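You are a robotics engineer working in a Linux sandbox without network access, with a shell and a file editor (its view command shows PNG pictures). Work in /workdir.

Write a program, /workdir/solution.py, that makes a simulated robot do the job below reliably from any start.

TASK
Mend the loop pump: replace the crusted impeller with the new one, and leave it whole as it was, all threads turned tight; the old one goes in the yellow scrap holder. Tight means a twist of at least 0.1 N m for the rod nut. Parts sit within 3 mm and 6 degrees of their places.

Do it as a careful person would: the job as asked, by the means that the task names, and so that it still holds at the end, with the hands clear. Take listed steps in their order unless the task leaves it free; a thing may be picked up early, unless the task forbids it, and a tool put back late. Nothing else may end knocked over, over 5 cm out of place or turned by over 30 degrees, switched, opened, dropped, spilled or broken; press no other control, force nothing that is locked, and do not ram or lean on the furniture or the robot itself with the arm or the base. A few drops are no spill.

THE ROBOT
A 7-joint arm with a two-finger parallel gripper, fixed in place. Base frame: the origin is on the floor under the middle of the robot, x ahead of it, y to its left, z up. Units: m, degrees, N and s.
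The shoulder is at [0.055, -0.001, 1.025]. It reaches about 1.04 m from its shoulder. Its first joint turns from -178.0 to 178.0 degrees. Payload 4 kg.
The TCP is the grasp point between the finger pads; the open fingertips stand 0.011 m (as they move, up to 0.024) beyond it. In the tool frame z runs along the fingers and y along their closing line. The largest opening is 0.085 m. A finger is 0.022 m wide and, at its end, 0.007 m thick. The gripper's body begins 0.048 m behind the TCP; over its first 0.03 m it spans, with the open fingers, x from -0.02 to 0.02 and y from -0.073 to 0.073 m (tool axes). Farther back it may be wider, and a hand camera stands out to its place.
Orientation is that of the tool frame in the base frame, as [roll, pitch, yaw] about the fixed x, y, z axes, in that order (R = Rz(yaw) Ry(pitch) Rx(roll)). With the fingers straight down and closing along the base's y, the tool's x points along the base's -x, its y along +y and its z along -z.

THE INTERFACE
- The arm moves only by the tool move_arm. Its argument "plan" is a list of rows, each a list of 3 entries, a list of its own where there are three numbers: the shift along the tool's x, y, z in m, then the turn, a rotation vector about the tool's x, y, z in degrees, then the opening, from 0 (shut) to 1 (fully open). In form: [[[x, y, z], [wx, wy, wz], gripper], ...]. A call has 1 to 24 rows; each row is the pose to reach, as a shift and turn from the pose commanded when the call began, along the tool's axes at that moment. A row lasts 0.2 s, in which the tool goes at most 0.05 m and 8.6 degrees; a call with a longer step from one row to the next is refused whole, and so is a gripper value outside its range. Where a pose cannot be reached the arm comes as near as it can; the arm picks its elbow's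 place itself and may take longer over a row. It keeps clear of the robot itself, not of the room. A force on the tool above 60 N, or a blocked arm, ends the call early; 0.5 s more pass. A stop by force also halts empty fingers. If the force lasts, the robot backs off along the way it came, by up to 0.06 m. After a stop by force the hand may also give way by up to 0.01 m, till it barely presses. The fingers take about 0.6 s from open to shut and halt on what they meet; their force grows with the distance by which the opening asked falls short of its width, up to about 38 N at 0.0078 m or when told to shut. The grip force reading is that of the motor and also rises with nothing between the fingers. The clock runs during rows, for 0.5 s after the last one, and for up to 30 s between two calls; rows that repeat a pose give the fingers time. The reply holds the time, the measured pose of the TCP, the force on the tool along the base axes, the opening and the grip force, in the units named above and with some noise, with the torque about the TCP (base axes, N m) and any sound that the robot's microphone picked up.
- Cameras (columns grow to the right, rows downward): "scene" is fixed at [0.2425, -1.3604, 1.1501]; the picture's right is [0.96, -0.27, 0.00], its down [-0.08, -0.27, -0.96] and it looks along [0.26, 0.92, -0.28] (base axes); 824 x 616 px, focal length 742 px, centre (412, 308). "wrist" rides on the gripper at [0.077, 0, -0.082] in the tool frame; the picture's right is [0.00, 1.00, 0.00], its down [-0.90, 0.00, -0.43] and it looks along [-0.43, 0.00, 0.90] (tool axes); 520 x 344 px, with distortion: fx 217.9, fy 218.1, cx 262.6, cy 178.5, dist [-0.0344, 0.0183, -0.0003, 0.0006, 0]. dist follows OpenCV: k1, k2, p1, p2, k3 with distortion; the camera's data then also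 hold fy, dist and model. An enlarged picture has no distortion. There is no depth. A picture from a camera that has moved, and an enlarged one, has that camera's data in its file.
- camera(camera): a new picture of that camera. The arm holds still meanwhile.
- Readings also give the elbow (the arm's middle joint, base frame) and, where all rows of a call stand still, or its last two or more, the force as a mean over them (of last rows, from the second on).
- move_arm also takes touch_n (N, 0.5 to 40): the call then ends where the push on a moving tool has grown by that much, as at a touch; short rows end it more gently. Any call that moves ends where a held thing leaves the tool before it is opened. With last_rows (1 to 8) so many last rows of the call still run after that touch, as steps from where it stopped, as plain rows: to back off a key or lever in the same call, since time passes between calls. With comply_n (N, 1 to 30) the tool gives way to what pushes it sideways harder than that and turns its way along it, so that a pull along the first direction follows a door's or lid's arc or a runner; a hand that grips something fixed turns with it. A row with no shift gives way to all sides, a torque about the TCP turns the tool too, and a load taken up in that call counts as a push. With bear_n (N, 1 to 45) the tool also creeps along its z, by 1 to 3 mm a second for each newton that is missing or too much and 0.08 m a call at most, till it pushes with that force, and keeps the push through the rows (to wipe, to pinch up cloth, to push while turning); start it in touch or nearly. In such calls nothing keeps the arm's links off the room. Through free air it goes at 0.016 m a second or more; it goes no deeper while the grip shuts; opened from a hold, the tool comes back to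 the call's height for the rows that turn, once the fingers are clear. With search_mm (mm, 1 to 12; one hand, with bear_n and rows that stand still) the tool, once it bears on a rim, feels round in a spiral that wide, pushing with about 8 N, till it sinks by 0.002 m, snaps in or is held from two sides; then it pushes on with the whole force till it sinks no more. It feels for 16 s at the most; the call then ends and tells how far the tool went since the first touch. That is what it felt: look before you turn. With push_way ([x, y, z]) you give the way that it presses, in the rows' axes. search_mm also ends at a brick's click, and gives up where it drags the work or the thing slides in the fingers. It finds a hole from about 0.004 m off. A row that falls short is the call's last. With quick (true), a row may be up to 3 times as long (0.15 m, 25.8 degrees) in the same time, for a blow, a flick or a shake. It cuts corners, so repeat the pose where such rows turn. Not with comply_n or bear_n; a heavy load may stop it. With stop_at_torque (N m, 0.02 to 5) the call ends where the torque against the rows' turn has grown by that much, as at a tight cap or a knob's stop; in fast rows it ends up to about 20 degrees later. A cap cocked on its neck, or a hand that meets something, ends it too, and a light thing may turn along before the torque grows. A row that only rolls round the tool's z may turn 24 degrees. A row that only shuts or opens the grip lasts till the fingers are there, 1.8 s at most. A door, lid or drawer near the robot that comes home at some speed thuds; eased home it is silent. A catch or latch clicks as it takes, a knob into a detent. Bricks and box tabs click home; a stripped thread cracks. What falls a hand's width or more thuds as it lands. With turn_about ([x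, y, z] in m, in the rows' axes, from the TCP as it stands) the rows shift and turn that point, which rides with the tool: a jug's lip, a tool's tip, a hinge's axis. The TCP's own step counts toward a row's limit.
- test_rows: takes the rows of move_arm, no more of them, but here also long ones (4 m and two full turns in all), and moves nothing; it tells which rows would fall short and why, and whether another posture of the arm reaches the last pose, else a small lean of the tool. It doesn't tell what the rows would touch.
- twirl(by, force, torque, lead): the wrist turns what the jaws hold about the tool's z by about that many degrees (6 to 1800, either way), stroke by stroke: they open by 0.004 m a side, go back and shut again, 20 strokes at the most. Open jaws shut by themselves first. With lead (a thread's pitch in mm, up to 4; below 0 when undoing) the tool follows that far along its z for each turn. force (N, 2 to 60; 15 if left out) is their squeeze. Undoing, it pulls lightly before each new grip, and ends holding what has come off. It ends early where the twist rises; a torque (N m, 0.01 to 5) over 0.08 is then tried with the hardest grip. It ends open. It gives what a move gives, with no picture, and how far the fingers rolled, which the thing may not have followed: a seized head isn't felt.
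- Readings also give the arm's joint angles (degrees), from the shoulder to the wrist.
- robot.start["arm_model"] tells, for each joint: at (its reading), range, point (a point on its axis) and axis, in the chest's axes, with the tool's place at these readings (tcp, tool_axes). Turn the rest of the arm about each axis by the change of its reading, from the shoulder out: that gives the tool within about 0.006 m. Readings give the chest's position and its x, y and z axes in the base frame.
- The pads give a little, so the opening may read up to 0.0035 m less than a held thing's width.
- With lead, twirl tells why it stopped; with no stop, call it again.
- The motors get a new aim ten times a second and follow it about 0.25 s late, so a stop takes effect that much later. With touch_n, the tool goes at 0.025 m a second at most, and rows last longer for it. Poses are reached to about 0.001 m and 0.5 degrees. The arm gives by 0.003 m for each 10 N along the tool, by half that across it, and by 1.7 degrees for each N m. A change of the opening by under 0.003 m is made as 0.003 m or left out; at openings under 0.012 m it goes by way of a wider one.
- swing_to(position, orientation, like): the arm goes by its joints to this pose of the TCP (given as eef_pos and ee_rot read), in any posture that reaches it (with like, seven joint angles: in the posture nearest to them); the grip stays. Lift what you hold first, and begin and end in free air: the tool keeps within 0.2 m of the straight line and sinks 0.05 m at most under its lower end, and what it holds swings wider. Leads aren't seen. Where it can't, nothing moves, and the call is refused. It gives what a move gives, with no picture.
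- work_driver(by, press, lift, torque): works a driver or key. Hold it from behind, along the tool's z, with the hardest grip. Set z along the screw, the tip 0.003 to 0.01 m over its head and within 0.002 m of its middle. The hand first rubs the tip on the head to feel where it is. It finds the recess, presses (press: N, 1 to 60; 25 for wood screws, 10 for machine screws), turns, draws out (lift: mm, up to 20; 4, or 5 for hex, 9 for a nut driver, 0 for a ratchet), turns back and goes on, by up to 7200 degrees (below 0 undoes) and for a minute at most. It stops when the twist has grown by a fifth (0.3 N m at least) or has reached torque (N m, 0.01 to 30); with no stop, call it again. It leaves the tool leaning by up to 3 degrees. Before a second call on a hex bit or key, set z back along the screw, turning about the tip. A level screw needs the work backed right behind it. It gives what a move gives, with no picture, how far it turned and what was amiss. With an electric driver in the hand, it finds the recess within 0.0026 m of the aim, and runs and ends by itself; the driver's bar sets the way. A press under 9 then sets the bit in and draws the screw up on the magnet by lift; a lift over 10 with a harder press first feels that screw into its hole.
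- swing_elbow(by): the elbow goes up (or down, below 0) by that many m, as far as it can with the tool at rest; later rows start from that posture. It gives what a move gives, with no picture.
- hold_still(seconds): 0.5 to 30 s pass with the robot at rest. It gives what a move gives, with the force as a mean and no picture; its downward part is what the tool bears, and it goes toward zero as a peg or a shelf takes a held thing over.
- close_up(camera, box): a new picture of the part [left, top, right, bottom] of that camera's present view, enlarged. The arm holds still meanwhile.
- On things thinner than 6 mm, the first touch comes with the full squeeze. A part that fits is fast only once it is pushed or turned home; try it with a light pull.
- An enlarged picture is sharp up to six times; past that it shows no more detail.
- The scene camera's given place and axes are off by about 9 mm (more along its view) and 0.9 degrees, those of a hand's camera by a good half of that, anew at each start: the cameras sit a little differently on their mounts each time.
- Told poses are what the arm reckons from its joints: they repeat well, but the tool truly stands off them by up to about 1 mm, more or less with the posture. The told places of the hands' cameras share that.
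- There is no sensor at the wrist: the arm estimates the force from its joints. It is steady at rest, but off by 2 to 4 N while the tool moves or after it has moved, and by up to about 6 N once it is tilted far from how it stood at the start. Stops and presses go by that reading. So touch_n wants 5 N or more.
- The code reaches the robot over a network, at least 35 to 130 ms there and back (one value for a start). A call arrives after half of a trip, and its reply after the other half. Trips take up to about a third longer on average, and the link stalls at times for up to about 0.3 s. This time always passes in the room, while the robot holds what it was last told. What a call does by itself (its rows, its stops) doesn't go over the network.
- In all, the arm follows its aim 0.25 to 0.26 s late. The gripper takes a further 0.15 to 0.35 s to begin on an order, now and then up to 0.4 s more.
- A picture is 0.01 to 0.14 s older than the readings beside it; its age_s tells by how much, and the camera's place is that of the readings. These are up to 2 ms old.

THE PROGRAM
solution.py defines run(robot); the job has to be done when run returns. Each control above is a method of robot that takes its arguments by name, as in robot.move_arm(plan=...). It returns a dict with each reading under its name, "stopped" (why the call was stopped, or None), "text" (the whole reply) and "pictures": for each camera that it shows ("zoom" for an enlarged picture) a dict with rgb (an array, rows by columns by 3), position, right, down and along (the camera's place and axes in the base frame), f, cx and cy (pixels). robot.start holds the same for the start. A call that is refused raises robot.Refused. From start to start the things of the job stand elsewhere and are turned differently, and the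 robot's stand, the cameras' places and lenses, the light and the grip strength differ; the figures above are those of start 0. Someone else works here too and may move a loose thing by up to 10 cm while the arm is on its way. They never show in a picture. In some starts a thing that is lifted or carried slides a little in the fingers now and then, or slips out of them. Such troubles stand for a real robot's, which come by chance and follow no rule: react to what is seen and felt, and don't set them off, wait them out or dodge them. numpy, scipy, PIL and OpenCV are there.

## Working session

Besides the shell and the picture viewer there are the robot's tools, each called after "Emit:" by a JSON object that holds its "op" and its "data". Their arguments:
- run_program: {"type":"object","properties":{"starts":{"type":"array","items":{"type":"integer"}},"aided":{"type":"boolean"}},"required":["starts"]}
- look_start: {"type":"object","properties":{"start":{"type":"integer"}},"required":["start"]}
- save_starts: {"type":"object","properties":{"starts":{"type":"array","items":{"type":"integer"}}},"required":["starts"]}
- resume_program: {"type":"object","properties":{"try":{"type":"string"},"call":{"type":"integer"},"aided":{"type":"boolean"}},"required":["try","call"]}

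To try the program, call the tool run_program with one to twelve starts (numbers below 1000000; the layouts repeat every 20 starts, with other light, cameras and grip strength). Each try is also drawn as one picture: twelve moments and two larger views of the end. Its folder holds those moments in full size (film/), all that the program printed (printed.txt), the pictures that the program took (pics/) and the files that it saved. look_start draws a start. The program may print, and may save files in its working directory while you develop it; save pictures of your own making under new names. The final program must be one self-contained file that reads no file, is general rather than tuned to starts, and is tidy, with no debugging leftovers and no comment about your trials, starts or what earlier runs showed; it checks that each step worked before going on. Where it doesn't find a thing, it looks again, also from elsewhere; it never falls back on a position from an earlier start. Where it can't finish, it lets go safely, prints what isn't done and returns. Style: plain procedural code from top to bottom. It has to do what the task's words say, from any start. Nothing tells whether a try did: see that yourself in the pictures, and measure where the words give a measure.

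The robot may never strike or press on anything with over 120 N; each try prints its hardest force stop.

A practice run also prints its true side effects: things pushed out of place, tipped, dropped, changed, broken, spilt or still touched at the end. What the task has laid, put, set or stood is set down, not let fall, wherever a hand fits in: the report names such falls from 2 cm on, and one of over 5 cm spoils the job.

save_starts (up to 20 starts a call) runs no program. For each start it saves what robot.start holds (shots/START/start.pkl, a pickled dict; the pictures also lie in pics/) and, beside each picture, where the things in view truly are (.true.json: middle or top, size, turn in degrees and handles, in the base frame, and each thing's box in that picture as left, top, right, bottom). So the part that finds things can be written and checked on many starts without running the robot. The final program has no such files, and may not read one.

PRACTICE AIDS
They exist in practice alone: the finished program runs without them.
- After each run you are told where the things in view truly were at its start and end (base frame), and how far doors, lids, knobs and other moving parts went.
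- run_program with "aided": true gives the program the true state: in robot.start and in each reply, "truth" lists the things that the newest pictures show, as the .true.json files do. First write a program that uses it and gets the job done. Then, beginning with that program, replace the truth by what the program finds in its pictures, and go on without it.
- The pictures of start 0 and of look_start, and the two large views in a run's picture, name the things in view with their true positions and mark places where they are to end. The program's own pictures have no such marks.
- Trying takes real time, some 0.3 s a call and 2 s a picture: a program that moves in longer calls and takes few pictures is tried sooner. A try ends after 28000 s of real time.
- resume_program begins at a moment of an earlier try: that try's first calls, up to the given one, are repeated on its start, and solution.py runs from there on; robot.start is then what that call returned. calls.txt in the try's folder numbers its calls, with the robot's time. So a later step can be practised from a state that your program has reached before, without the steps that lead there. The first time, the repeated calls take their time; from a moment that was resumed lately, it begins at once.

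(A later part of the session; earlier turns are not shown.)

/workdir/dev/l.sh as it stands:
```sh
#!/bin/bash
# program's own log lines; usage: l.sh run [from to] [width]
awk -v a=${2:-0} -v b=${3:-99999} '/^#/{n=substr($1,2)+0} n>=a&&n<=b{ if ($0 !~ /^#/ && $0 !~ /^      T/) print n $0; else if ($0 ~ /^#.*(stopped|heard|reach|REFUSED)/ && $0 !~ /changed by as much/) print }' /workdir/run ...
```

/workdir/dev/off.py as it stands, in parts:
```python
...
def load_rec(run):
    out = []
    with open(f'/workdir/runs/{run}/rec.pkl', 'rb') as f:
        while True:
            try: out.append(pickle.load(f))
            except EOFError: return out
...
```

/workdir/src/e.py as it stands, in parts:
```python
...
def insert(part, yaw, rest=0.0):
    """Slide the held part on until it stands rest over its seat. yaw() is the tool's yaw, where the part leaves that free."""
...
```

```bash
cd /workdir; grep -A1 "^#.* twirl" runs/016_start20/log.txt | grep "^#" | sed "s/{'by.*30}//" | cut -c1-420; python - <<'EOF'
import sys; sys.path.insert(0,'/workdir/dev')
from off import *
rec = load_rec('016_start20')
k = [i for i, r in enumerate(rec) if r[0]=='twirl']
print(rec[k[0]][2]['text'][:900])
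print([t for t in rec[k[0]-3][2].get('truth', []) if 'nut' in t['name']][:1])
EOF
bash dev/l.sh 016_start20 600 650 140 | grep " nut \|twirl" | head -8; ls runs/016_start23/film
```

```text
#617 twirl t1196.7 0.3841 -0.5122 0.9263 | -180.0 0.0 7.4 F 0.6 0.7 -0.2 Mz -0.07 g 0.0284 0.0 j7 72.8  ['fingers rolled: 2.0', 'strokes: 2', 'stopped: the twist at the wrist rose to the torque asked for']
#618 move_ t1198.0 0.384 -0.5122 0.9263 | -180.0 0.0 7.4 F 0.6 0.5 -0.2 Mz -0.07 g 0.0316 0.0 j7 72.8  
#629 twirl t1220.2 0.4338 -0.4642 0.9248 | -179.9 0.2 16.3 F 0.8 -1.0 -0.1 Mz 0.11 g 0.0284 0.2 j7 73.9  ['fingers rolled: 2.0', 'strokes: 2', 'stopped: the twist at the wrist rose to the torque asked for']
#630 move_ t1221.6 0.4338 -0.4642 0.9247 | -179.9 0.2 16.3 F 0.8 -0.9 -0.1 Mz 0.11 g 0.0313 0.1 j7 73.9  
#641 twirl t1243.7 0.4512 -0.5312 0.9266 | -180.0 0.0 14.2 F 1.3 0.1 -0.7 Mz -0.19 g 0.0284 0.1 j7 72.5  ['fingers rolled: 1.0', 'strokes: 2', 'stopped: the twist at the wrist rose to the torque asked for']
#642 move_ t1245.0 0.4512 -0.5312 0.9266 | -180.0 0.0 14.2 F 1.2 0.1 -0.7 Mz -0.18 g 0.0316 0.0 j7 72.5  
clock: 1196.7
eef_pos: [0.3841, -0.5122, 0.9263]
ee_rot: [-180.0, 0.0, 7.4]
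force: [0.6, 0.7, -0.2]
mean force: [0.56, 0.57, -0.24]
moment: [-0.24, 0.11, -0.07]
finger_gap: 0.0284
grasp_force: 0.0
joint angles: [-50.1, 46.2, 17.2, 59.7, -12.8, 75.7, 72.8]
elbow: [0.251, -0.2381, 1.3141]
chest position: [-0.0001, 0.0001, 1.0247]
chest axes: [[1.0, 0.0, 0.0], [0.0, 1.0, 0.0], [0.0, 0.0, 1.0]]
fingers rolled: 2.0
strokes: 2
stopped: the twist at the wrist rose to the torque asked for
[{'name': 'rod nut', 'centre': [0.451, -0.531, 0.907], 'size': [0.02, 0.02, 0.016], 'yaw': -139.0, 'tilt': 0, 'foot_top_z': [0.899, 0.915]}]
601 nut [449.99 -531.87 899.39] 0.79 rise 0.38 seen -0.01 moved [-0.29 -0.46]
614 nut [383.86 -512.09 899.02] 0.79 rise 0.0 seen -0.49 moved [-0.63 0.38]
#617 twirl t1196.7 0.3841 -0.5122 0.9263 | -180.0 0.0 7.4 F 0.6 0.7 -0.2 Mz -0.07 g 0.0284 0.0 j7 72.8 {'by': 270, 'torque': 0.2, 'lead': 0.
618 twirl the twist at the wrist rose to the torque asked for 2.0
626 nut [433.73 -464.26 899.02] 0.82 rise 0.0 seen -0.36 moved [-0.36 0.31]
#629 twirl t1220.2 0.4338 -0.4642 0.9248 | -179.9 0.2 16.3 F 0.8 -1.0 -0.1 Mz 0.11 g 0.0284 0.2 j7 73.9 {'by': 270, 'torque': 0.2, 'lead': 0
630 twirl the twist at the wrist rose to the torque asked for 2.0
638 nut [450.31 -531.17 899.02] 0.79 rise 0.0 seen -0.56 moved [-0.32 0.38]
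00_0s.png
01_42s.png
02_80s.png
03_127s.png
04_178s.png
05_258s.png
06_402s.png
07_560s.png
08_731s.png
09_857s.png
10_1006s.png
11_1123s.png
```

```bash
cd /workdir && wc -l src/*.py dev/*.py dev/*.sh && cat src/a.py src/b.py
```

```text
   151 src/a.py
   250 src/b.py
   140 src/c.py
   247 src/d.py
   441 src/e.py
    18 dev/e1.py
    22 dev/e2.py
    68 dev/e3.py
    77 dev/e4.py
    12 dev/e5.py
     8 dev/ed.py
    64 dev/lib0.py
    82 dev/lib1.py
    11 dev/mos.py
    25 dev/off.py
    39 dev/ov.py
    18 dev/p.py
    71 dev/rec.py
    53 dev/t1.py
    31 dev/t10.py
    20 dev/t11.py
    37 dev/t2.py
    22 dev/t3.py
    25 dev/t4.py
    52 dev/t5.py
    11 dev/t6.py
    16 dev/t7.py
    28 dev/t8.py
    31 dev/t9.py
    48 dev/v0.py
    19 dev/x1.py
    29 dev/x2.py
    35 dev/x3.py
     6 dev/build.sh
     3 dev/l.sh
     3 dev/lg.sh
     2 dev/mk.sh
     3 dev/st.sh
  2218 total
"""Replace the crusted impeller of the loop pump and put the pump together again.

Poses are 4 x 4 frames in the base frame; a part's frame has its origin in the middle of its foot.
Lengths are in m and angles in degrees, save in the tables of shapes, which are in mm.
"""
import itertools
import math
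from types import SimpleNamespace

import cv2
import numpy as np
from scipy.spatial.transform import Rotation

MM = 0.001
UP = np.array([0.0, 0.0, 1.0])
BENCH_HEIGHT = 0.74
SHOULDER = np.array([0.06, 0.0, 1.025])
WRIST_REACH = 0.718
WRIST_TO_TCP = 0.309
FULL_GAP = 0.085
ROOM = 0.011
PITCH = 0.8 * MM
ROD_CIRCLE = 0.04
ROD_TIP = 0.167

arm = SimpleNamespace()
eye = SimpleNamespace()
bench = SimpleNamespace()
pump = SimpleNamespace()


class Stuck(Exception):
    """The job cannot go on."""


    """The part was missed or got away, so the step has to begin anew."""


# ---------------------------------------------------------------------------------------------- geometry

def wrap(angle, period=360.0):
    return (angle + period / 2) % period - period / 2


def heading(angle):
    return np.array([math.cos(math.radians(angle)), math.sin(math.radians(angle)), 0.0])


def azimuth(point):
    return math.degrees(math.atan2(point[1] - SHOULDER[1], point[0] - SHOULDER[0]))


def apart(a, b):
    """Distance between two points as seen from above."""
    return math.hypot(a[0] - b[0], a[1] - b[1])


def frame(shift=(0, 0, 0), turn=(0, 0, 0)):
    pose = np.eye(4)
    pose[:3, :3] = Rotation.from_rotvec(np.array(turn, float), degrees=True).as_matrix()
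    pose[:3, 3] = shift
    return pose


def upright(point, yaw=0.0):
    return frame(point, yaw * UP)


def origin(pose):
    return pose[:3, 3].copy()


def turn_of(pose):
    return Rotation.from_matrix(pose[:3, :3]).as_rotvec(degrees=True)


def tilt_of(pose):
    return math.degrees(math.acos(np.clip(pose[2, 2], -1, 1)))


def yaw_of(pose):
    return math.degrees(math.atan2(pose[1, 0], pose[0, 0]))


def inverse(pose):
    return np.linalg.inv(pose)


def carried(pose, points):
    return np.asarray(points, float) @ pose[:3, :3].T + pose[:3, 3]


def raised(pose, by):
    return frame(by * UP) @ pose


def pointing(point, yaw, lean=(0.0, 0.0)):
    """The tool's frame with the fingers down, then leaned about its own x and y."""
    return upright(point, yaw) @ frame(turn=(180, 0, 0)) @ frame(turn=(lean[0], lean[1], 0))


def yaw_and_lean(tool):
    _, _, z, w = Rotation.from_matrix((frame(turn=(180, 0, 0)) @ tool)[:3, :3]).as_quat()
    yaw = wrap(-2 * math.degrees(math.atan2(z, w)))
    return yaw, turn_of(inverse(pointing((0, 0, 0), yaw)) @ tool)[:2]


# ---------------------------------------------------------------------------------------------- shapes

def shape(rings=(), walls=(), bars=(), opaque=True):
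    """Edges of a part: rings (r, z, x, y), round walls (r, z0, z1, x, y) and straight bars (from, to)."""
    points, tangents = [], []
    for r, z, x, y in ((*ring, 0, 0)[:4] for ring in rings):
        a = np.linspace(0, 2 * np.pi, int(np.clip(4 * r, 14, 72)), endpoint=False)
        points.append(np.stack([x + r * np.cos(a), y + r * np.sin(a), z + 0 * a], 1))
        tangents.append(np.stack([-np.sin(a), np.cos(a), 0 * a], 1))
    for a, b in np.array(bars, float):
        points.append(np.linspace(a, b, 20))
        tangents.append(np.tile((b - a) / np.linalg.norm(b - a), (20, 1)))
    walls = np.array([(*wall, 0, 0)[:5] for wall in walls], float).reshape(-1, 5) * MM
    return SimpleNamespace(points=np.concatenate(points) * MM, tangents=np.concatenate(tangents), walls=walls,
                           solids=walls if opaque else walls[:0])


def joined(*placed):
    """One shape out of several (shape, shift) pairs."""
    def moved(walls, shift):
        return walls + [0, shift[2], shift[2], shift[0], shift[1]]
    return SimpleNamespace(points=np.concatenate([s.points + shift for s, shift in placed]),
                           tangents=np.concatenate([s.tangents for s, _ in placed]),
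                           walls=np.concatenate([moved(s.walls, shift) for s, shift in placed]),
                           solids=np.concatenate([moved(s.solids, shift) for s, shift in placed]))


RODS = [tuple(ROD_CIRCLE / MM * heading(120 * k)[:2]) for k in range(3)]
CORNERS = [(1, 1), (-1, 1), (-1, -1), (1, -1)]
TIPS = shape(rings=[(1.6, 167, *rod) for rod in RODS], walls=[(2.45, 146, 166.3, *rod) for rod in RODS])
BODY = shape(rings=[(46, 52), (44, 54), (34, 60.5)] + [(3.5, 9, 50.8 * x, 50.8 * y) for x, y in CORNERS]
             + [(1.6, 167, *rod) for rod in RODS],
             walls=[(46, 8, 52), (34, 54, 55)] + [(2.45, 54, 166.3, *rod) for rod in RODS],
             bars=[((59.5 * x, 57 * y, 8), (59.5 * x, -57 * y, 8)) for x, y in CORNERS[:2]]
             + [((57 * x, 59.5 * y, 8), (-57 * x, 59.5 * y, 8)) for x, y in CORNERS[1:3]])
FLOOR = shape(rings=[(23.6, 55), (27.6, 55.5)])
IMPELLER = shape(rings=[(20, 0), (20, 3), (6.9, 20), (2.45, 20)], walls=[(20, 0, 3), (7, 9, 20)])
COVER = shape(rings=[(29, 0), (29, 26), (22, 33), (5.8, 33)], walls=[(29, 0, 26), (23.4, 26, 31.5)])
TUBE = shape(rings=[(27.9, 69.6), (24, 69.6)], walls=[(27.9, 0, 69.6)], opaque=False)
TOP = shape(rings=[(29, 13), (28, 14), (8, 25), (9, 24)] + [(r, 14, *rod) for rod in RODS for r in (8.5, 2.8)],
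            walls=[(29, 6, 13), (9, 14, 24)] + [(8.5, 6, 14, *rod) for rod in RODS])
NUT = shape(rings=[(9.6, 16), (3.2, 16), (10, 5.5)], walls=[(10, 5.5, 15.6)])


# ---------------------------------------------------------------------------------------------- pictures

def camera_frame(picture):
    u, _, vt = np.linalg.svd(np.array([picture['right'], picture['down'], picture['along']], float).T)
    pose = frame(picture['position'])
    pose[:3, :3] = u @ vt
    return pose


def shot_of(picture):
    """A picture with its camera's data and a mask of what is free to be looked at."""
    rgb = np.ascontiguousarray(picture['rgb'], np.uint8)
    shot = SimpleNamespace(told=camera_frame(picture), f=picture['f'], centre=np.array([picture['cx'], picture['cy']]),
                           rgb=rgb, smooth=cv2.GaussianBlur(rgb.astype(np.float32), (0, 0), 0.8),
                           free=np.zeros(rgb.shape[:2], np.uint8))
    shot.free[4:-4, 4:-4] = 1
    return shot


def hand_shot(picture):
    """A picture from the hand camera, placed by the tool's own reading so that seeing and moving agree."""
    shot = shot_of(picture)
    shot.tool = shot.told @ inverse(eye.mount)
    shot.tool[:3, 3] = origin(arm.tool)
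    shot.told = shot.tool @ eye.mount
    blank_fingers(shot, arm.gap)
    return shot


def viewpoint(shot):
    return shot.told @ eye.fix


def pixels(shot, points):
    """Where points, given in the camera's frame, lie in the picture."""
    return shot.centre + shot.f * points[..., :2] / np.maximum(points[..., 2:], MM)


def pixels_of(shot, points):
    return pixels(shot, carried(inverse(viewpoint(shot)), points))


def on_level(shot, pixel, z):
    """The point at height z that a pixel shows."""
    view = viewpoint(shot)
    ray = view[:3, :3] @ np.append((np.asarray(pixel) - shot.centre) / shot.f, 1)
    return origin(view) + ray * (z - view[2, 3]) / min(ray[2], -0.05)


def sample(image, places):
    flat = places.reshape(len(places), -1, 2).astype(np.float32)
    values = cv2.remap(image, flat[..., 0], flat[..., 1], cv2.INTER_LINEAR)
    return values.reshape(places.shape[:-1] + image.shape[2:])


def blank(shot, points):
    hull = cv2.convexHull(np.clip(pixels_of(shot, points), -9000, 9000).astype(np.int32))
    cv2.fillConvexPoly(shot.free, hull, 0)


def finger_tip(gap):
    """How far the fingertips stand beyond the TCP at this opening."""
    return math.sqrt(0.0571 ** 2 - (gap / 2 - 0.005) ** 2) - 0.0325


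def blank_fingers(shot, gap):
    tip, inner = finger_tip(gap), gap / 2
    for side in (-1, 1):
        for xs, ys, zs in (((-0.011, 0.011), (inner, inner + 0.009), (tip - MM, tip - 0.04)),
                           ((-0.012, 0.012), (inner + 0.006, inner + 0.016), (tip - 0.018, tip - 0.05)),
                           ((-0.018, 0.018), (inner + 0.003, inner + 0.035), (tip - 0.04, -0.06))):
            blank(shot, carried(shot.tool, [(x, side * y, z) for x, y, z in itertools.product(xs, ys, zs)]))


def blank_part(shot, form, pose):
    for r, z0, z1, x, y in form.walls:
        rim = [(x, y, z) + (r + MM) * heading(a) for a in range(0, 360, 15) for z in (z0, z1)]
        blank(shot, carried(pose, rim))


def colour_mask(rgb, colour):
    """The pixels of a colour (lowest hue, highest hue, least saturation), once the pale bench top has been made neutral."""
    image = cv2.GaussianBlur(rgb, (0, 0), 1.0).astype(np.float32)
    palest = image.min(2)
    low, high = np.percentile(palest, (65, 85))
    white = np.median(image[(low <= palest) & (palest <= high)], axis=0)
    hsv = cv2.cvtColor((image * white.min() / white).astype(np.uint8), cv2.COLOR_RGB2HSV)
    return cv2.inRange(hsv, (colour[0], colour[2], 25), (colour[1], 255, 255))


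def patches(shot, mask, z):
    """Middle, sides, turn and filled share of every patch of a mask, taken to lie at height z."""
    found = []
    for contour in cv2.findContours(mask, cv2.RETR_EXTERNAL, cv2.CHAIN_APPROX_SIMPLE)[0]:
        if cv2.contourArea(contour) > 60:
            outline = np.array([on_level(shot, pixel, z)[:2] / MM for pixel in contour[:, 0]], np.float32)
            middle, sides, yaw = cv2.minAreaRect(outline)
            found.append(SimpleNamespace(middle=np.append(np.array(middle) * MM, z), sides=np.array(sides) * MM, yaw=yaw,
                                         fill=cv2.contourArea(outline) / max(sides[0] * sides[1], 1)))
    return found


# ---------------------------------------------------------------------------------------------- matching shapes to pictures

def hidden(lens, points, solids):
    """Which points lie behind one of the solid cylinders, seen from the lens."""
    ray = lens - points
    length = np.linalg.norm(ray, axis=1)
    ray = ray / length[:, None]
    rise = np.where(abs(ray[:, 2]) < 1e-6, 1e-6, ray[:, 2])
    flat = np.maximum((ray[:, :2] ** 2).sum(1), 1e-9)
    behind = np.zeros(len(points), bool)
    for r, z0, z1, x, y in solids:
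        offset = points[:, :2] - (x, y)
        middle = -(offset * ray[:, :2]).sum(1) / flat
        half = middle ** 2 - ((offset ** 2).sum(1) - (r - 0.3 * MM) ** 2) / flat
        root = np.sqrt(np.maximum(half, 0))
        levels = np.sort([(z0 + 0.1 * MM - points[:, 2]) / rise, (z1 - 0.1 * MM - points[:, 2]) / rise], axis=0)
        enter = np.maximum(np.maximum(middle - root, levels[0]), 0)
        behind |= (half > 0) & (enter < np.minimum(np.minimum(middle + root, levels[1]), length))
    return behind


def outline(shot, form, relative):
    """The edge points of a shape that face the camera, with their pixels and normals in the picture."""
    lens = origin(inverse(relative))
    points, tangents = [form.points], [form.tangents]
    for r, z0, z1, x, y in form.walls:
        distance = apart(lens, (x, y))
        if distance > 1.3 * r:
            towards = math.degrees(math.atan2(lens[1] - y, lens[0] - x))
            levels = np.arange(z0 + MM, z1, max(1.5 * MM, (z1 - z0) / 14))[:, None]
            for side in (-1, 1):
                points.append((x, y, 0) + r * heading(towards + side * math.degrees(math.acos(r / distance))) + levels * UP)
                tangents.append(np.tile(UP, (len(levels), 1)))
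    points, tangents = np.concatenate(points), np.concatenate(tangents)
    shown = ~hidden(lens, points, form.solids)
    points, tangents = points[shown], tangents[shown]
    places = pixels(shot, carried(relative, points))
    along = pixels(shot, carried(relative, points + 0.1 * MM * tangents)) - places
    along /= np.maximum(np.linalg.norm(along, axis=1, keepdims=True), 1e-9)
    return points, places, along[:, ::-1] * (1, -1)


def edge_field(shot, blur):
    """For each pixel the doubled angle of its edge, scaled by how clear that edge is, and whether it is free."""
    image = cv2.GaussianBlur(shot.smooth, (0, 0), 0.5 * blur)
    gx, gy = (cv2.Sobel(image, -1, *order) / 8 for order in ((1, 0), (0, 1)))
    xx, yy, xy = (cv2.GaussianBlur((a * b).sum(2), (0, 0), 0.7 * blur) for a, b in ((gx, gx), (gy, gy), (gx, gy)))
    weight = shot.free / (xx + yy + (5.0 / blur) ** 2)
    return np.dstack([(xx - yy) * weight, 2 * xy * weight, shot.free]).astype(np.float32)


def agreement(field, places, normals):
    """How well edges run along an outline, from about 0 by chance to 1, for several layings of it."""
    values = sample(field, places)
    along = values[..., 0] * (normals[:, 0] ** 2 - normals[:, 1] ** 2) + values[..., 1] * 2 * normals[:, 0] * normals[:, 1]
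    return along.sum(1) / np.maximum(values[..., 2].sum(1), 0.5 * len(normals))


def likeness(shot, form, pose):
    _, places, normals = outline(shot, form, inverse(viewpoint(shot)) @ pose)
    return float(agreement(edge_field(shot, 1.2), places[None], normals)[0])


def search(shot, form, poses, radius):
    """The best laying of a shape at any of these poses, shifted sideways by up to radius."""
    to_camera = inverse(viewpoint(shot))
    scale = shot.f / (to_camera @ poses[0])[2, 3]
    step = max(1.5 / scale, radius / 45 * len(poses) ** 0.25)
    field = edge_field(shot, max(1.2, step * scale))
    grid = np.arange(-math.floor(radius / step), math.floor(radius / step) + 1) * step
    shifts = np.array([(x, y, 0) for x in grid for y in grid if math.hypot(x, y) <= radius])
    best = (-1.0, poses[0])
    for pose in poses:
        points, _, normals = outline(shot, form, to_camera @ pose)
        places = pixels(shot, carried(to_camera @ pose, points)[None] + (shifts @ to_camera[:3, :3].T)[:, None])
        scores = agreement(field, places, normals)
        if scores.max() > best[0]:
            best = (scores.max(), frame(shifts[scores.argmax()]) @ pose)
    return best[1]


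def edge_marks(shot, form, pose, reach):
    """For each point of the outline, the edge that the picture shows within reach pixels of it."""
    points, places, normals = outline(shot, form, inverse(viewpoint(shot)) @ pose)
    steps = np.arange(-reach - 1, reach + 1.01, 0.5)
    across = places[:, None] + steps[:, None] * normals[:, None]
    profile = sum(sample(shot.smooth, across + k * normals[:, None, ::-1] * (1, -1)) for k in (-1, 0, 1)) / 3
    slope = np.linalg.norm(profile[:, 2:] - profile[:, :-2], axis=2)
    peaks = (slope[:, 1:-1] >= slope[:, :-2]) & (slope[:, 1:-1] > slope[:, 2:])
    merit = np.sqrt(slope[:, 1:-1]) * peaks * np.exp(-(steps[2:-2] / reach) ** 2)
    best, rows = merit.argmax(1) + 1, np.arange(len(points))
    before, peak, after = (slope[rows, best + k] for k in (-1, 0, 1))
    offset = steps[1:-1][best] + 0.5 * np.clip(0.5 * (before - after) / np.minimum(before - 2 * peak + after, -1e-6), -0.5, 0.5)
    weights = np.clip(peak / 12, 0, 1) ** 2 * (merit.max(1) > 0) * sample(shot.free, across).all(1)
    return SimpleNamespace(shot=shot, points=points, places=places + offset[:, None] * normals, normals=normals, weights=weights)


def adjust(marks, relative, values, spread):
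    """Robust least squares for the values, each expected near 0 within 1, that lay the outlines on their marks.

    relative(values, i) is the shape's pose in the camera's frame of the i-th picture.
    """
    def misfit(v):
        return np.concatenate([((pixels(m.shot, carried(relative(v, i), m.points)) - m.places) * m.normals).sum(1)
                               for i, m in enumerate(marks)])
    weights = np.concatenate([m.weights * min(2.0, 300 / max(m.weights.sum(), 1)) for m in marks])
    unit = np.eye(len(values))
    for _ in range(4):
        errors = misfit(values)
        slopes = np.stack([(misfit(values + 0.01 * row) - errors) / 0.01 for row in unit], 1)
        weighted = slopes * (weights / (1 + (errors / spread) ** 2))[:, None]
        values = values - np.linalg.solve(weighted.T @ slopes + unit, weighted.T @ errors + values)
    return values


def refine(shot, form, pose, slack, level=None):
    """The pose that fits the picture best. slack: how far each shift (mm) and turn may be off, in the base's axes.

    With level, the edges near that height of the shape count most.
    """
    def varied(v):
        return frame(origin(pose) + v[:3] * slack[:3] * MM, v[3:] * slack[3:]) @ frame(-origin(pose)) @ pose
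    to_camera, values = inverse(viewpoint(shot)), np.zeros(6)
    for reach in (6, 4, 3, 2, 2):
        marks = edge_marks(shot, form, varied(values), reach)
        if level is not None:
            marks.weights /= 1 + ((marks.points[:, 2] - level) / 0.04) ** 2
        values = adjust([marks], lambda v, _: to_camera @ varied(v), values, 0.3 * reach)
    return varied(values)


def solve_camera(views, form, guess):
    """Correct the hand camera's mounting from views of the pump, each a picture with the pose that fits it."""
    marks = [edge_marks(shot, form, pose, 2) for shot, pose in views]

    def unpack(v):
        return frame(v[:3] * 6 * MM, v[3:6] * 0.7), guess @ frame(v[6:9] * (0.02, 0.02, 0.001), v[9] * 5 * UP)

    def relative(v, i):
        fix, pose = unpack(v)
        return inverse(views[i][0].told @ fix) @ frame(v[10 + 6 * i:13 + 6 * i] * 0.2 * MM) @ pose @ frame(
            0.16 * UP, v[13 + 6 * i:16 + 6 * i] * 0.1) @ frame(-0.16 * UP)
    values = np.zeros(10 + 6 * len(views))
    for spread in (30, 3, 0.6):
        values = adjust(marks, relative, values, spread)
    eye.fix, pump.pose = unpack(values)
```

```bash
cd /workdir && cat src/c.py src/d.py
```

```text
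# ---------------------------------------------------------------------------------------------- moving the arm

def note(reply):
    arm.tool = frame(reply['eef_pos'])
    arm.tool[:3, :3] = Rotation.from_euler('xyz', reply['ee_rot'], degrees=True).as_matrix()
    arm.force, arm.twist = np.array(reply['force']), reply['moment'][2]
    arm.gap, arm.wrist, arm.settled = reply['finger_gap'], reply['joint angles'][6], False


def start_from(reply):
    note(reply)
    arm.aim, arm.arrivals = arm.tool, 0


def send(rows, gap=None, free=True, **options):
    """Run rows (shift, turn) from the commanded pose and tell whether the tool got to the last one.

    The commanded pose is not told: arm.aim follows it, helped by each arrival in free air.
    """
    arm.opening = arm.opening if gap is None else gap
    reply = arm.robot.move_arm(plan=[[[float(v) for v in shift], [float(v) for v in turn], arm.opening / FULL_GAP]
                                     for shift, turn in rows], **options)
    note(reply)
    arm.aim = arm.aim @ frame(*rows[-1])
    miss = inverse(arm.aim) @ arm.tool
    arrived = not reply['stopped'] and np.linalg.norm(origin(miss)) < 0.008
    if not arrived:
        start_from(reply)
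    elif free:
        arm.arrivals += 1
        trust = max(1 / arm.arrivals, 0.1)
        arm.aim = arm.aim @ frame(trust * origin(miss), trust * turn_of(miss))
    if arm.held and ('left the tool' in str(reply['stopped']) or arm.gap < 0.5 * arm.width):
        raise Again
    return arrived


def follow(poses, **options):
    for first in range(0, len(poses), 20):
        rows = [inverse(arm.aim) @ pose for pose in poses[first:first + 20]]
        if not send([(origin(row), turn_of(row)) for row in rows], **options):
            return False
    return True


def jaws(gap):
    follow([arm.aim], gap=gap, free=False)


def nudge(up):
    follow([raised(arm.aim, up)], free=False)


def wrist_angle(yaw, point):
    return wrap(yaw - azimuth(point))


def winding():
    """How far the hand is turned from pointing away from the robot, counted the way that the wrist is wound."""
    return arm.wrist + wrap(wrist_angle(yaw_and_lean(arm.aim)[0], origin(arm.aim)) - arm.wrist)


def in_reach(tool, spare=0.0):
    return np.linalg.norm(carried(tool, (0, 0, -WRIST_TO_TCP)) - SHOULDER) < WRIST_REACH - spare


def leaned_into_reach(tool):
    """The same pose, with the fingers leaned outward as far as the arm needs to get there."""
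    point = origin(tool)
    for lean in np.arange(0, 50, 0.5):
        leaned = frame(point, lean * heading(azimuth(point) - 90)) @ frame(-point) @ tool
        if in_reach(leaned):
            break
    return leaned


def go(goal, step=0.04, **options):
    """Move straight to a pose, rolling the way that keeps the wrist within its range."""
    here, there = origin(arm.aim), origin(goal)
    yaw, goal_yaw = yaw_and_lean(arm.aim)[0], yaw_and_lean(goal)[0]
    tilt, goal_tilt = (turn_of(pose @ inverse(pointing(here, angle))) for pose, angle in ((arm.aim, yaw), (goal, goal_yaw)))
    turn = wrap(goal_yaw - yaw)
    if abs(turn) > 10 or apart(here, there) > 0.06:
        turn = wrist_angle(goal_yaw, there) - winding() + azimuth(there) - azimuth(here)
    least = max(1, math.ceil(np.linalg.norm(there - here) / step), math.ceil(abs(turn) / 8.2))
    for count in range(least, least + 30):
        path = [leaned_into_reach(frame(here + s * (there - here), tilt + s * (goal_tilt - tilt))
                                  @ pointing((0, 0, 0), yaw + s * turn)) for s in np.arange(1, count + 1) / count]
        if all(np.linalg.norm(turn_of(inverse(a) @ b)) < 8.3 for a, b in zip([arm.aim] + path, path)):
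            break
    return follow(path, **options)


def feel(goal, force=6, step=0.004):
    """Move slowly to a pose and tell whether something was met on the way."""
    return not go(goal, step, free=False, touch_n=force)


def roll(by, **options):
    """Turn the hand about its own axis, anticlockwise as seen from above."""
    count = math.ceil(abs(by) / 13.4)
    return send([((0, 0, 0), -by * s * UP) for s in np.arange(1, count + 1) / count], **options)


def travel(goal, gap=None):
    """Move to a pose over the top of everything on the bench."""
    hanging = 0.035 if arm.held is None else max(0.03, np.linalg.norm(origin(arm.held.grip))) + 0.012
    clear = bench.z + 0.175 + hanging
    legs = [(raised(goal, max(0.0, clear - goal[2, 3])), gap)]
    if arm.aim[2, 3] < clear - 0.004:
        legs.insert(0, (raised(arm.aim, clear - arm.aim[2, 3]), None))
    if goal[2, 3] < clear:
        legs.append((goal, gap))
    for pose, opening in legs:
        if not go(pose, gap=opening):
            raise Stuck('the arm was held up on its way')


def viewing(point, yaw, distance, lean=(0.0, 0.0)):
    """The tool pose that has a point in the middle of the hand camera's picture."""
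    tool = pointing((0, 0, 0), yaw, lean)
    return frame(point - carried(tool @ eye.mount, (0, 0, distance))) @ tool


def snap(points=None, margin=0.008):
    """An enlarged picture from the hand camera that takes in the points, or its whole view."""
    if not arm.settled:
        note(arm.robot.hold_still(seconds=0.5))
        arm.settled = True
    size, box = eye.size, [0, 0, *eye.size]
    if points is not None:
        seen = carried(inverse(arm.tool @ eye.mount @ eye.fix), points)
        places = np.clip(pixels(eye, seen), 0, size)
        half = np.ptp(places, axis=0) / 2 + margin * eye.f / max(seen[:, 2].min(), 0.05)
        half = size * np.clip((half / size).max(), 1 / 11, 0.5)
        middle = np.clip((places.min(0) + places.max(0)) / 2, half, size - half)
        box = [*(middle - half), *(middle + half)]
    return hand_shot(arm.robot.close_up(camera='wrist', box=[int(round(v)) for v in box])['pictures']['zoom'])


# ---------------------------------------------------------------------------------------------- the parts

def new_part(name, form, seat, **sizes):
    """seat: its foot in the pump's frame; width: across the jaws; grip_z: the TCP over its foot;
    ahead: its axis ahead of the TCP, so that the fingers pass the rods; entry: how far it slides on."""
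    part = SimpleNamespace(name=name, form=form, seat=np.array(seat, float) * MM, on_pump=True, pose=None, grip=None,
                           grip_yaw=None, rise=0.0, caught=True, keyed=form is TOP)
    vars(part).update({key: size * MM for key, size in sizes.items()})
    return part


def list_parts():
    impeller = dict(radius=20, height=20, width=14, grip_z=34.5, ahead=4, entry=14)
    pump.old = new_part('crusted impeller', IMPELLER, (0, 0, 55), **impeller)
    pump.new = new_part('new impeller', IMPELLER, (0, 0, 55), **impeller)
    pump.cover = new_part('pump cover', COVER, (0, 0, 55), radius=29, height=33, width=58, grip_z=35, ahead=4, entry=6)
    pump.tube = new_part('reservoir tube', TUBE, (0, 0, 81), radius=28, height=70, width=56, grip_z=70, ahead=2, entry=7)
    pump.top = new_part('reservoir top', TOP, (0, 0, 145), radius=49, height=25, width=18, grip_z=40, ahead=0, entry=16)
    pump.nuts = [new_part('rod nut', NUT, (*rod, 159), radius=10, height=16, width=20, grip_z=27, ahead=0, entry=8)
                 for rod in RODS]
    pump.whole = new_part('pump', BODY, (0, 0, 0), width=57, grip_z=142, ahead=4)
    pump.parts = [pump.old, pump.new, pump.cover, pump.tube, pump.top, *pump.nuts]
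    pump.new.on_pump = False


def pump_shape():
    placed = [(BODY, np.zeros(3))] + [(part.form, part.seat) for part in pump.parts if part.on_pump]
    return joined(*placed, *([] if pump.cover.on_pump else [(FLOOR, np.zeros(3))]))


def seat_of(part):
    return pump.pose @ frame(part.seat)


def turned(pose, angles):
    return [pose @ frame(turn=angle * UP) for angle in angles]


def fit_standing(shot, form, poses, radius, keyed=False, level=None):
    """Pose and likeness of a shape that stands upright near one of the poses."""
    pose = refine(shot, form, search(shot, form, poses, radius), np.array([3, 3, 0, 0, 0, 3 * keyed]), level)
    return pose, likeness(shot, form, pose)


def around(point, radius):
    return np.array([point + radius * heading(angle) for angle in range(0, 360, 45)])


# ---------------------------------------------------------------------------------------------- the survey

GREEN, BLUE, YELLOW = (58, 93, 45), (98, 120, 45), (14, 32, 110)


def mat_in(shot):
    """The largest green patch within reach, or None."""
    green = [patch for patch in patches(shot, colour_mask(shot.rgb, GREEN) * shot.free, bench.z)
             if apart(patch.middle, SHOULDER) < 0.95 and patch.sides.min() > 0.15]
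    return max(green, key=lambda patch: patch.sides.prod() * patch.fill, default=None)


def find_pump(shot):
    """Try the pump's shape on each blue patch of its top's size."""
    best = (None, 0.5)
    for patch in patches(shot, colour_mask(shot.rgb, BLUE), bench.z + 0.159):
        if 0.04 < patch.sides.min() and patch.sides.max() < 0.11 and apart(patch.middle, SHOULDER) < 0.8:
            close = snap(around(patch.middle, 0.06), 0.02)
            top, score = fit_standing(close, joined((TOP, np.zeros(3)), *[(NUT, nut.seat - 0.145 * UP) for nut in pump.nuts]),
                                      turned(upright(patch.middle - 0.014 * UP), range(0, 120, 5)), 0.015, True)
            log('  pump?', patch.middle.round(3), patch.sides.round(3), round(score, 2))
            if score > best[1]:
                best = (raised(top, -0.145), score)
    return best[0]


def find_spare(shot):
    """Try the impeller's shape on each blue patch of the tray's size."""
    best = (None, 0.5)
    for patch in patches(shot, colour_mask(shot.rgb, BLUE), bench.z + 0.01):
        if 0.08 < patch.sides.min() and patch.sides.max() < 0.15 and patch.fill > 0.7 and apart(patch.middle, SHOULDER) < 1.05:
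            found = fit_standing(snap(around(patch.middle, 0.065)), IMPELLER, [upright(patch.middle - 0.006 * UP)], 0.055)
            log('  spare?', patch.middle.round(3), patch.sides.round(3), round(found[1], 2))
            best = max(best, found, key=lambda pair: pair[1])
    return best[0]


def find_holder(shot):
    """The middle of the yellow patch that is a rectangle of the holder's size."""
    yellow = [patch for patch in patches(shot, colour_mask(shot.rgb, YELLOW), bench.z + 0.02)
              if 0.07 < patch.sides.min() and patch.sides.max() < 0.115 and patch.fill > 0.85 and apart(patch.middle, SHOULDER) < 0.9]
    return max(yellow, key=lambda patch: patch.fill).middle if yellow else None


def map_bench(shot):
    """Note where the mat is free, where cloth lies and where the leaflet rises behind the mat."""
    cell = 0.005
    grid = np.stack(np.meshgrid(np.arange(0.1, 1.0, cell), np.arange(-1.0, 1.0, cell), [bench.z], indexing='ij'), -1)[:, :, 0]
    green = (sample(colour_mask(shot.rgb, GREEN), pixels_of(shot, grid)) > 127).astype(np.uint8)
    _, labels, stats, _ = cv2.connectedComponentsWithStats(cv2.morphologyEx(green, cv2.MORPH_CLOSE, np.ones((3, 3))))
    mat = labels == 1 + stats[1:, cv2.CC_STAT_AREA].argmax()
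    hull = cv2.convexHull(np.argwhere(mat)[:, ::-1].astype(np.int32))
    from_pump = np.linalg.norm(grid - origin(pump.pose), axis=2)
    mat |= (cv2.fillConvexPoly(0 * green, hull, 1) > 0) & (from_pump < 0.15)
    room = cv2.distanceTransform(mat.astype(np.uint8), cv2.DIST_L2, 5) * cell
    bench.spots = np.dstack([grid, room])[::2, ::2][room[::2, ::2] > 0.015]
    corners = grid[hull[:, 0, 1], hull[:, 0, 0]]
    bench.middle = (corners.min(0) + corners.max(0)) / 2
    sides = [(a, b) for a, b in zip(corners, np.roll(corners, 1, axis=0)) if min(a[0], b[0]) > bench.middle[0]]
    a, b = max(sides, key=lambda side: abs(side[0][1] - side[1][1]))
    bench.back = np.polyfit([a[1], b[1]], [a[0], b[0]], 1)
    yellow = sample(colour_mask(shot.rgb, YELLOW), pixels_of(shot, grid + 0.03 * UP)) > 127
    bench.cloth = [(x, y, 0.015, 0.06) for x, y, _ in grid[::4, ::4][(yellow & ~mat & (from_pump > 0.16))[::4, ::4]]]
    log('  bench', bench.middle.round(3), bench.back.round(3), len(bench.spots), len(bench.cloth))


def survey():
    """Find the pump, the new impeller and the scrap holder, from more places if need be. Gives the pictures to measure in."""
    mat = mat_in(shot_of(arm.robot.start['pictures']['scene']))
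    middle = mat.middle if mat else 0.6 * heading(azimuth(origin(arm.tool)) / 2) + bench.z * UP
    first = leaned_into_reach(viewing(middle - (0.06, 0, 0), 0, 0.5, (0, 25)))
    toward = azimuth(origin(first))
    start_from(arm.robot.swing_to(position=origin(first).tolist(), like=[toward, 30, 0, 60, 0, 86, -toward],
                                  orientation=Rotation.from_matrix(first[:3, :3]).as_euler('xyz', degrees=True).tolist()))
    overview = holder_view = pump.pose = None
    for shift in ((0, 0), (0, 0.15), (0, -0.15), (-0.1, 0), (0.05, 0.3), (-0.05, -0.3), (0, 0.6)):
        if any(shift):
            go(frame((*shift, 0)) @ first)
        shot = snap()
        if overview is None and mat_in(shot):
            overview = shot
        if holder_view is None and find_holder(shot) is not None:
            holder_view = shot
        if pump.pose is None:
            pump.pose = find_pump(shot)
        if pump.new.pose is None:
            pump.new.pose = find_spare(shot)
        if not any(found is None for found in (overview, holder_view, pump.pose, pump.new.pose)):
            return overview, holder_view
    raise Stuck('the mat, the pump, the new impeller and the scrap holder were not all found')


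def calibrate():
    """Look at the pump from all round, to learn how the hand camera truly sits and where the pump stands."""
    form, views, toward = pump_shape(), [], azimuth(origin(pump.pose))
    for roll, distance, lean in ((0, 0.24, 12), (155, 0.17, 0), (95, 0.17, 0), (45, 0.17, 20), (0, 0.17, 0),
                                 (-45, 0.17, -12), (-95, 0.17, 0), (-155, 0.17, 0)):
        middle = carried(pump.pose, 0.17 * UP)
        travel(viewing(middle, toward + roll, distance, (0, lean)))
        shot = snap(around(middle, 0.05), 0.012 if views else 0.03)
        if views:
            guesses = [raised(pump.pose, views[0][1][2, 3] - bench.z + dz * MM) for dz in (-3, 0, 3)]
        else:
            guesses = [raised(pose, dz * MM) for pose in turned(pump.pose, (0, 120, 240)) for dz in range(-16, 17, 4)]
        pose = search(shot, form, guesses, 0.02)
        pose = refine(shot, form, pose, np.array([5, 5, 5, 1, 1, 2]), 0.16)
        log('  view', show(pose), round(likeness(shot, form, pose), 2))
        if likeness(shot, form, pose) > 0.6:
            pump.pose = pump.pose if views else upright((*pose[:2, 3], bench.z), yaw_of(pose))
            views.append((shot, pose))
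    if len(views) < 7:
        raise Again
    solve_camera(views, form, pump.pose)
    bench.z = pump.pose[2, 3]
    log('  calibrated', show(eye.fix), turn_of(eye.fix).round(2), show(pump.pose))
    log('     ', [tuple((origin(inverse(pump.pose) @ refine(s, form, pump.pose, np.array([2, 2, 0, 0, 0, 2.]), 0.16))[:2]*1e3).round(2).tolist()) for s, _ in views])


# ---------------------------------------------------------------------------------------------- room for the hand

def hand_balls(gap):
    """The hand as balls (x, y, z, radius) in the tool's frame."""
    tip, inner = finger_tip(gap), gap / 2
    balls = [(0, 0, z, 0.046) for z in (-0.1, -0.14, -0.18, -0.22, -0.26, -0.3)] + [(0.072, 0, -0.1, 0.028), (0, 0, -0.07, 0.03)]
    for side in (-1, 1):
        balls += [(0, side * (inner + 0.002), tip - 0.012, 0.011), (0, side * (inner + 0.008), tip - 0.032, 0.015),
                  (0, side * (inner + 0.02), -0.035, 0.02), (0, side * 0.05, -0.065, 0.024), (0.072, side * 0.03, -0.1, 0.028)]
    return np.array(balls)


def obstacles(but):
    """What stands on the bench or has a place kept there, as upright cylinders (x, y, radius, height)."""
    standing = [(*pump.pose[:2, 3], radius, height) for radius, height in ((0.085, 0.012), (0.075, 0.045), (0.052, 0.176))]
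    standing += [(*part.pose[:2, 3], part.radius, -1 if part.on_pump and not but.on_pump else part.height)
                 for part in pump.parts if part is not but and part.pose is not None]
    return np.array(standing + bench.cloth)


def clearance(tool, width, standing):
    """The least room between the hand, on its way down to a pose, and what stands there or the leaflet."""
    balls = hand_balls(width + ROOM)
    middles, radii = carried(tool, balls[:, :3]), balls[:, 3]
    heights = middles[:, 2] - bench.z
    beside = np.linalg.norm(middles[:, None, :2] - standing[:, :2], axis=2) - standing[:, 2]
    room = np.hypot(np.maximum(beside, 0), np.maximum(heights[:, None] - standing[:, 3], 0)).min(1)
    behind = np.polyval(bench.back, middles[:, 1]) + 0.3 * heights - middles[:, 0]
    return (np.minimum(room, np.where(heights < 0.3, behind, 1)) - radii).min()


def gripping(part, point, yaw, lean=0.0):
    """The tool pose that grips a part standing at a point. A leaning hand grips with the low corner of its pads."""
    tip, share = finger_tip(part.width), min(lean / 30, 1)
    pinch = (part.ahead * (1 - share) - 0.008 * share, 0, tip)
    height = part.grip_z - tip + (0.011 - 0.008 * share) * math.sin(math.radians(lean))
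    return pointing(point + height * UP, yaw, (0, lean)) @ frame(np.negative(pinch))


def choose_grip(part):
    """Yaw and lean with which the hand gets at a part on the bench: upright if it can be."""
    point, standing = origin(part.pose), obstacles(part)
    toward = azimuth(point)
    usual = toward if part.grip_yaw is None else part.grip_yaw
    ways = [(usual + turn, 0) for turn in sorted(range(-180, 180, 15), key=abs) if abs(wrist_angle(usual + turn, point)) < 150]
    ways += [(toward + turn, lean) for lean in range(10, 60, 3) for turn in (0, -12, 12, -24, 24)]
    ways = [(clearance(gripping(part, point, *way), part.width, standing), way) for way in ways
            if in_reach(gripping(part, point, *way), 0.004)]
    if not ways:
        raise Stuck(f'the {part.name} is out of reach')
    return max(ways, key=lambda pair: min(pair[0], 0.008))[1]


def choose_spot(part, now):
    """The pose in which to set a part down on the mat: near to where it is now, with room round it and for the hand."""
    standing = obstacles(part)
    loose = standing[:len(standing) - len(bench.cloth)]
    options = []
    for x, y, _, room in bench.spots:
        spacing = (np.linalg.norm(loose[:, :2] - (x, y), axis=1) - loose[:, 2]).min() - part.radius
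        if room > min(part.radius + 0.005, 0.04) and spacing > 0.015 and 0.33 < apart((x, y), SHOULDER) < 0.68:
            options.append((apart((x, y), origin(now)) + 6 * max(0, 0.03 - spacing) + 2 * max(0, 0.05 - room), x, y))
    for least, (_, x, y) in itertools.product((0.015, 0.007), sorted(options)):
        point = np.array([x, y, bench.z])
        for turn in sorted(range(-180, 180, 20), key=abs):
            pose = upright(point, yaw_of(now) + turn)
            tool = pose @ inverse(part.grip)
            yaw, lean = yaw_and_lean(tool)
            if abs(wrist_angle(yaw, point)) < (130 if np.linalg.norm(lean) < 15 else 45) and in_reach(tool, 0.01) \
                    and clearance(tool, part.width, standing) > least:
                return pose
    raise Stuck(f'there is no room on the mat for the {part.name}')


def keep_places():
    """Choose the places of the large parts first, so that the small ones do not take up the room."""
    for part in (pump.top, pump.tube, pump.cover):
        part.grip = inverse(gripping(part, np.zeros(3), 0))
        part.pose = choose_spot(part, pump.pose)
```

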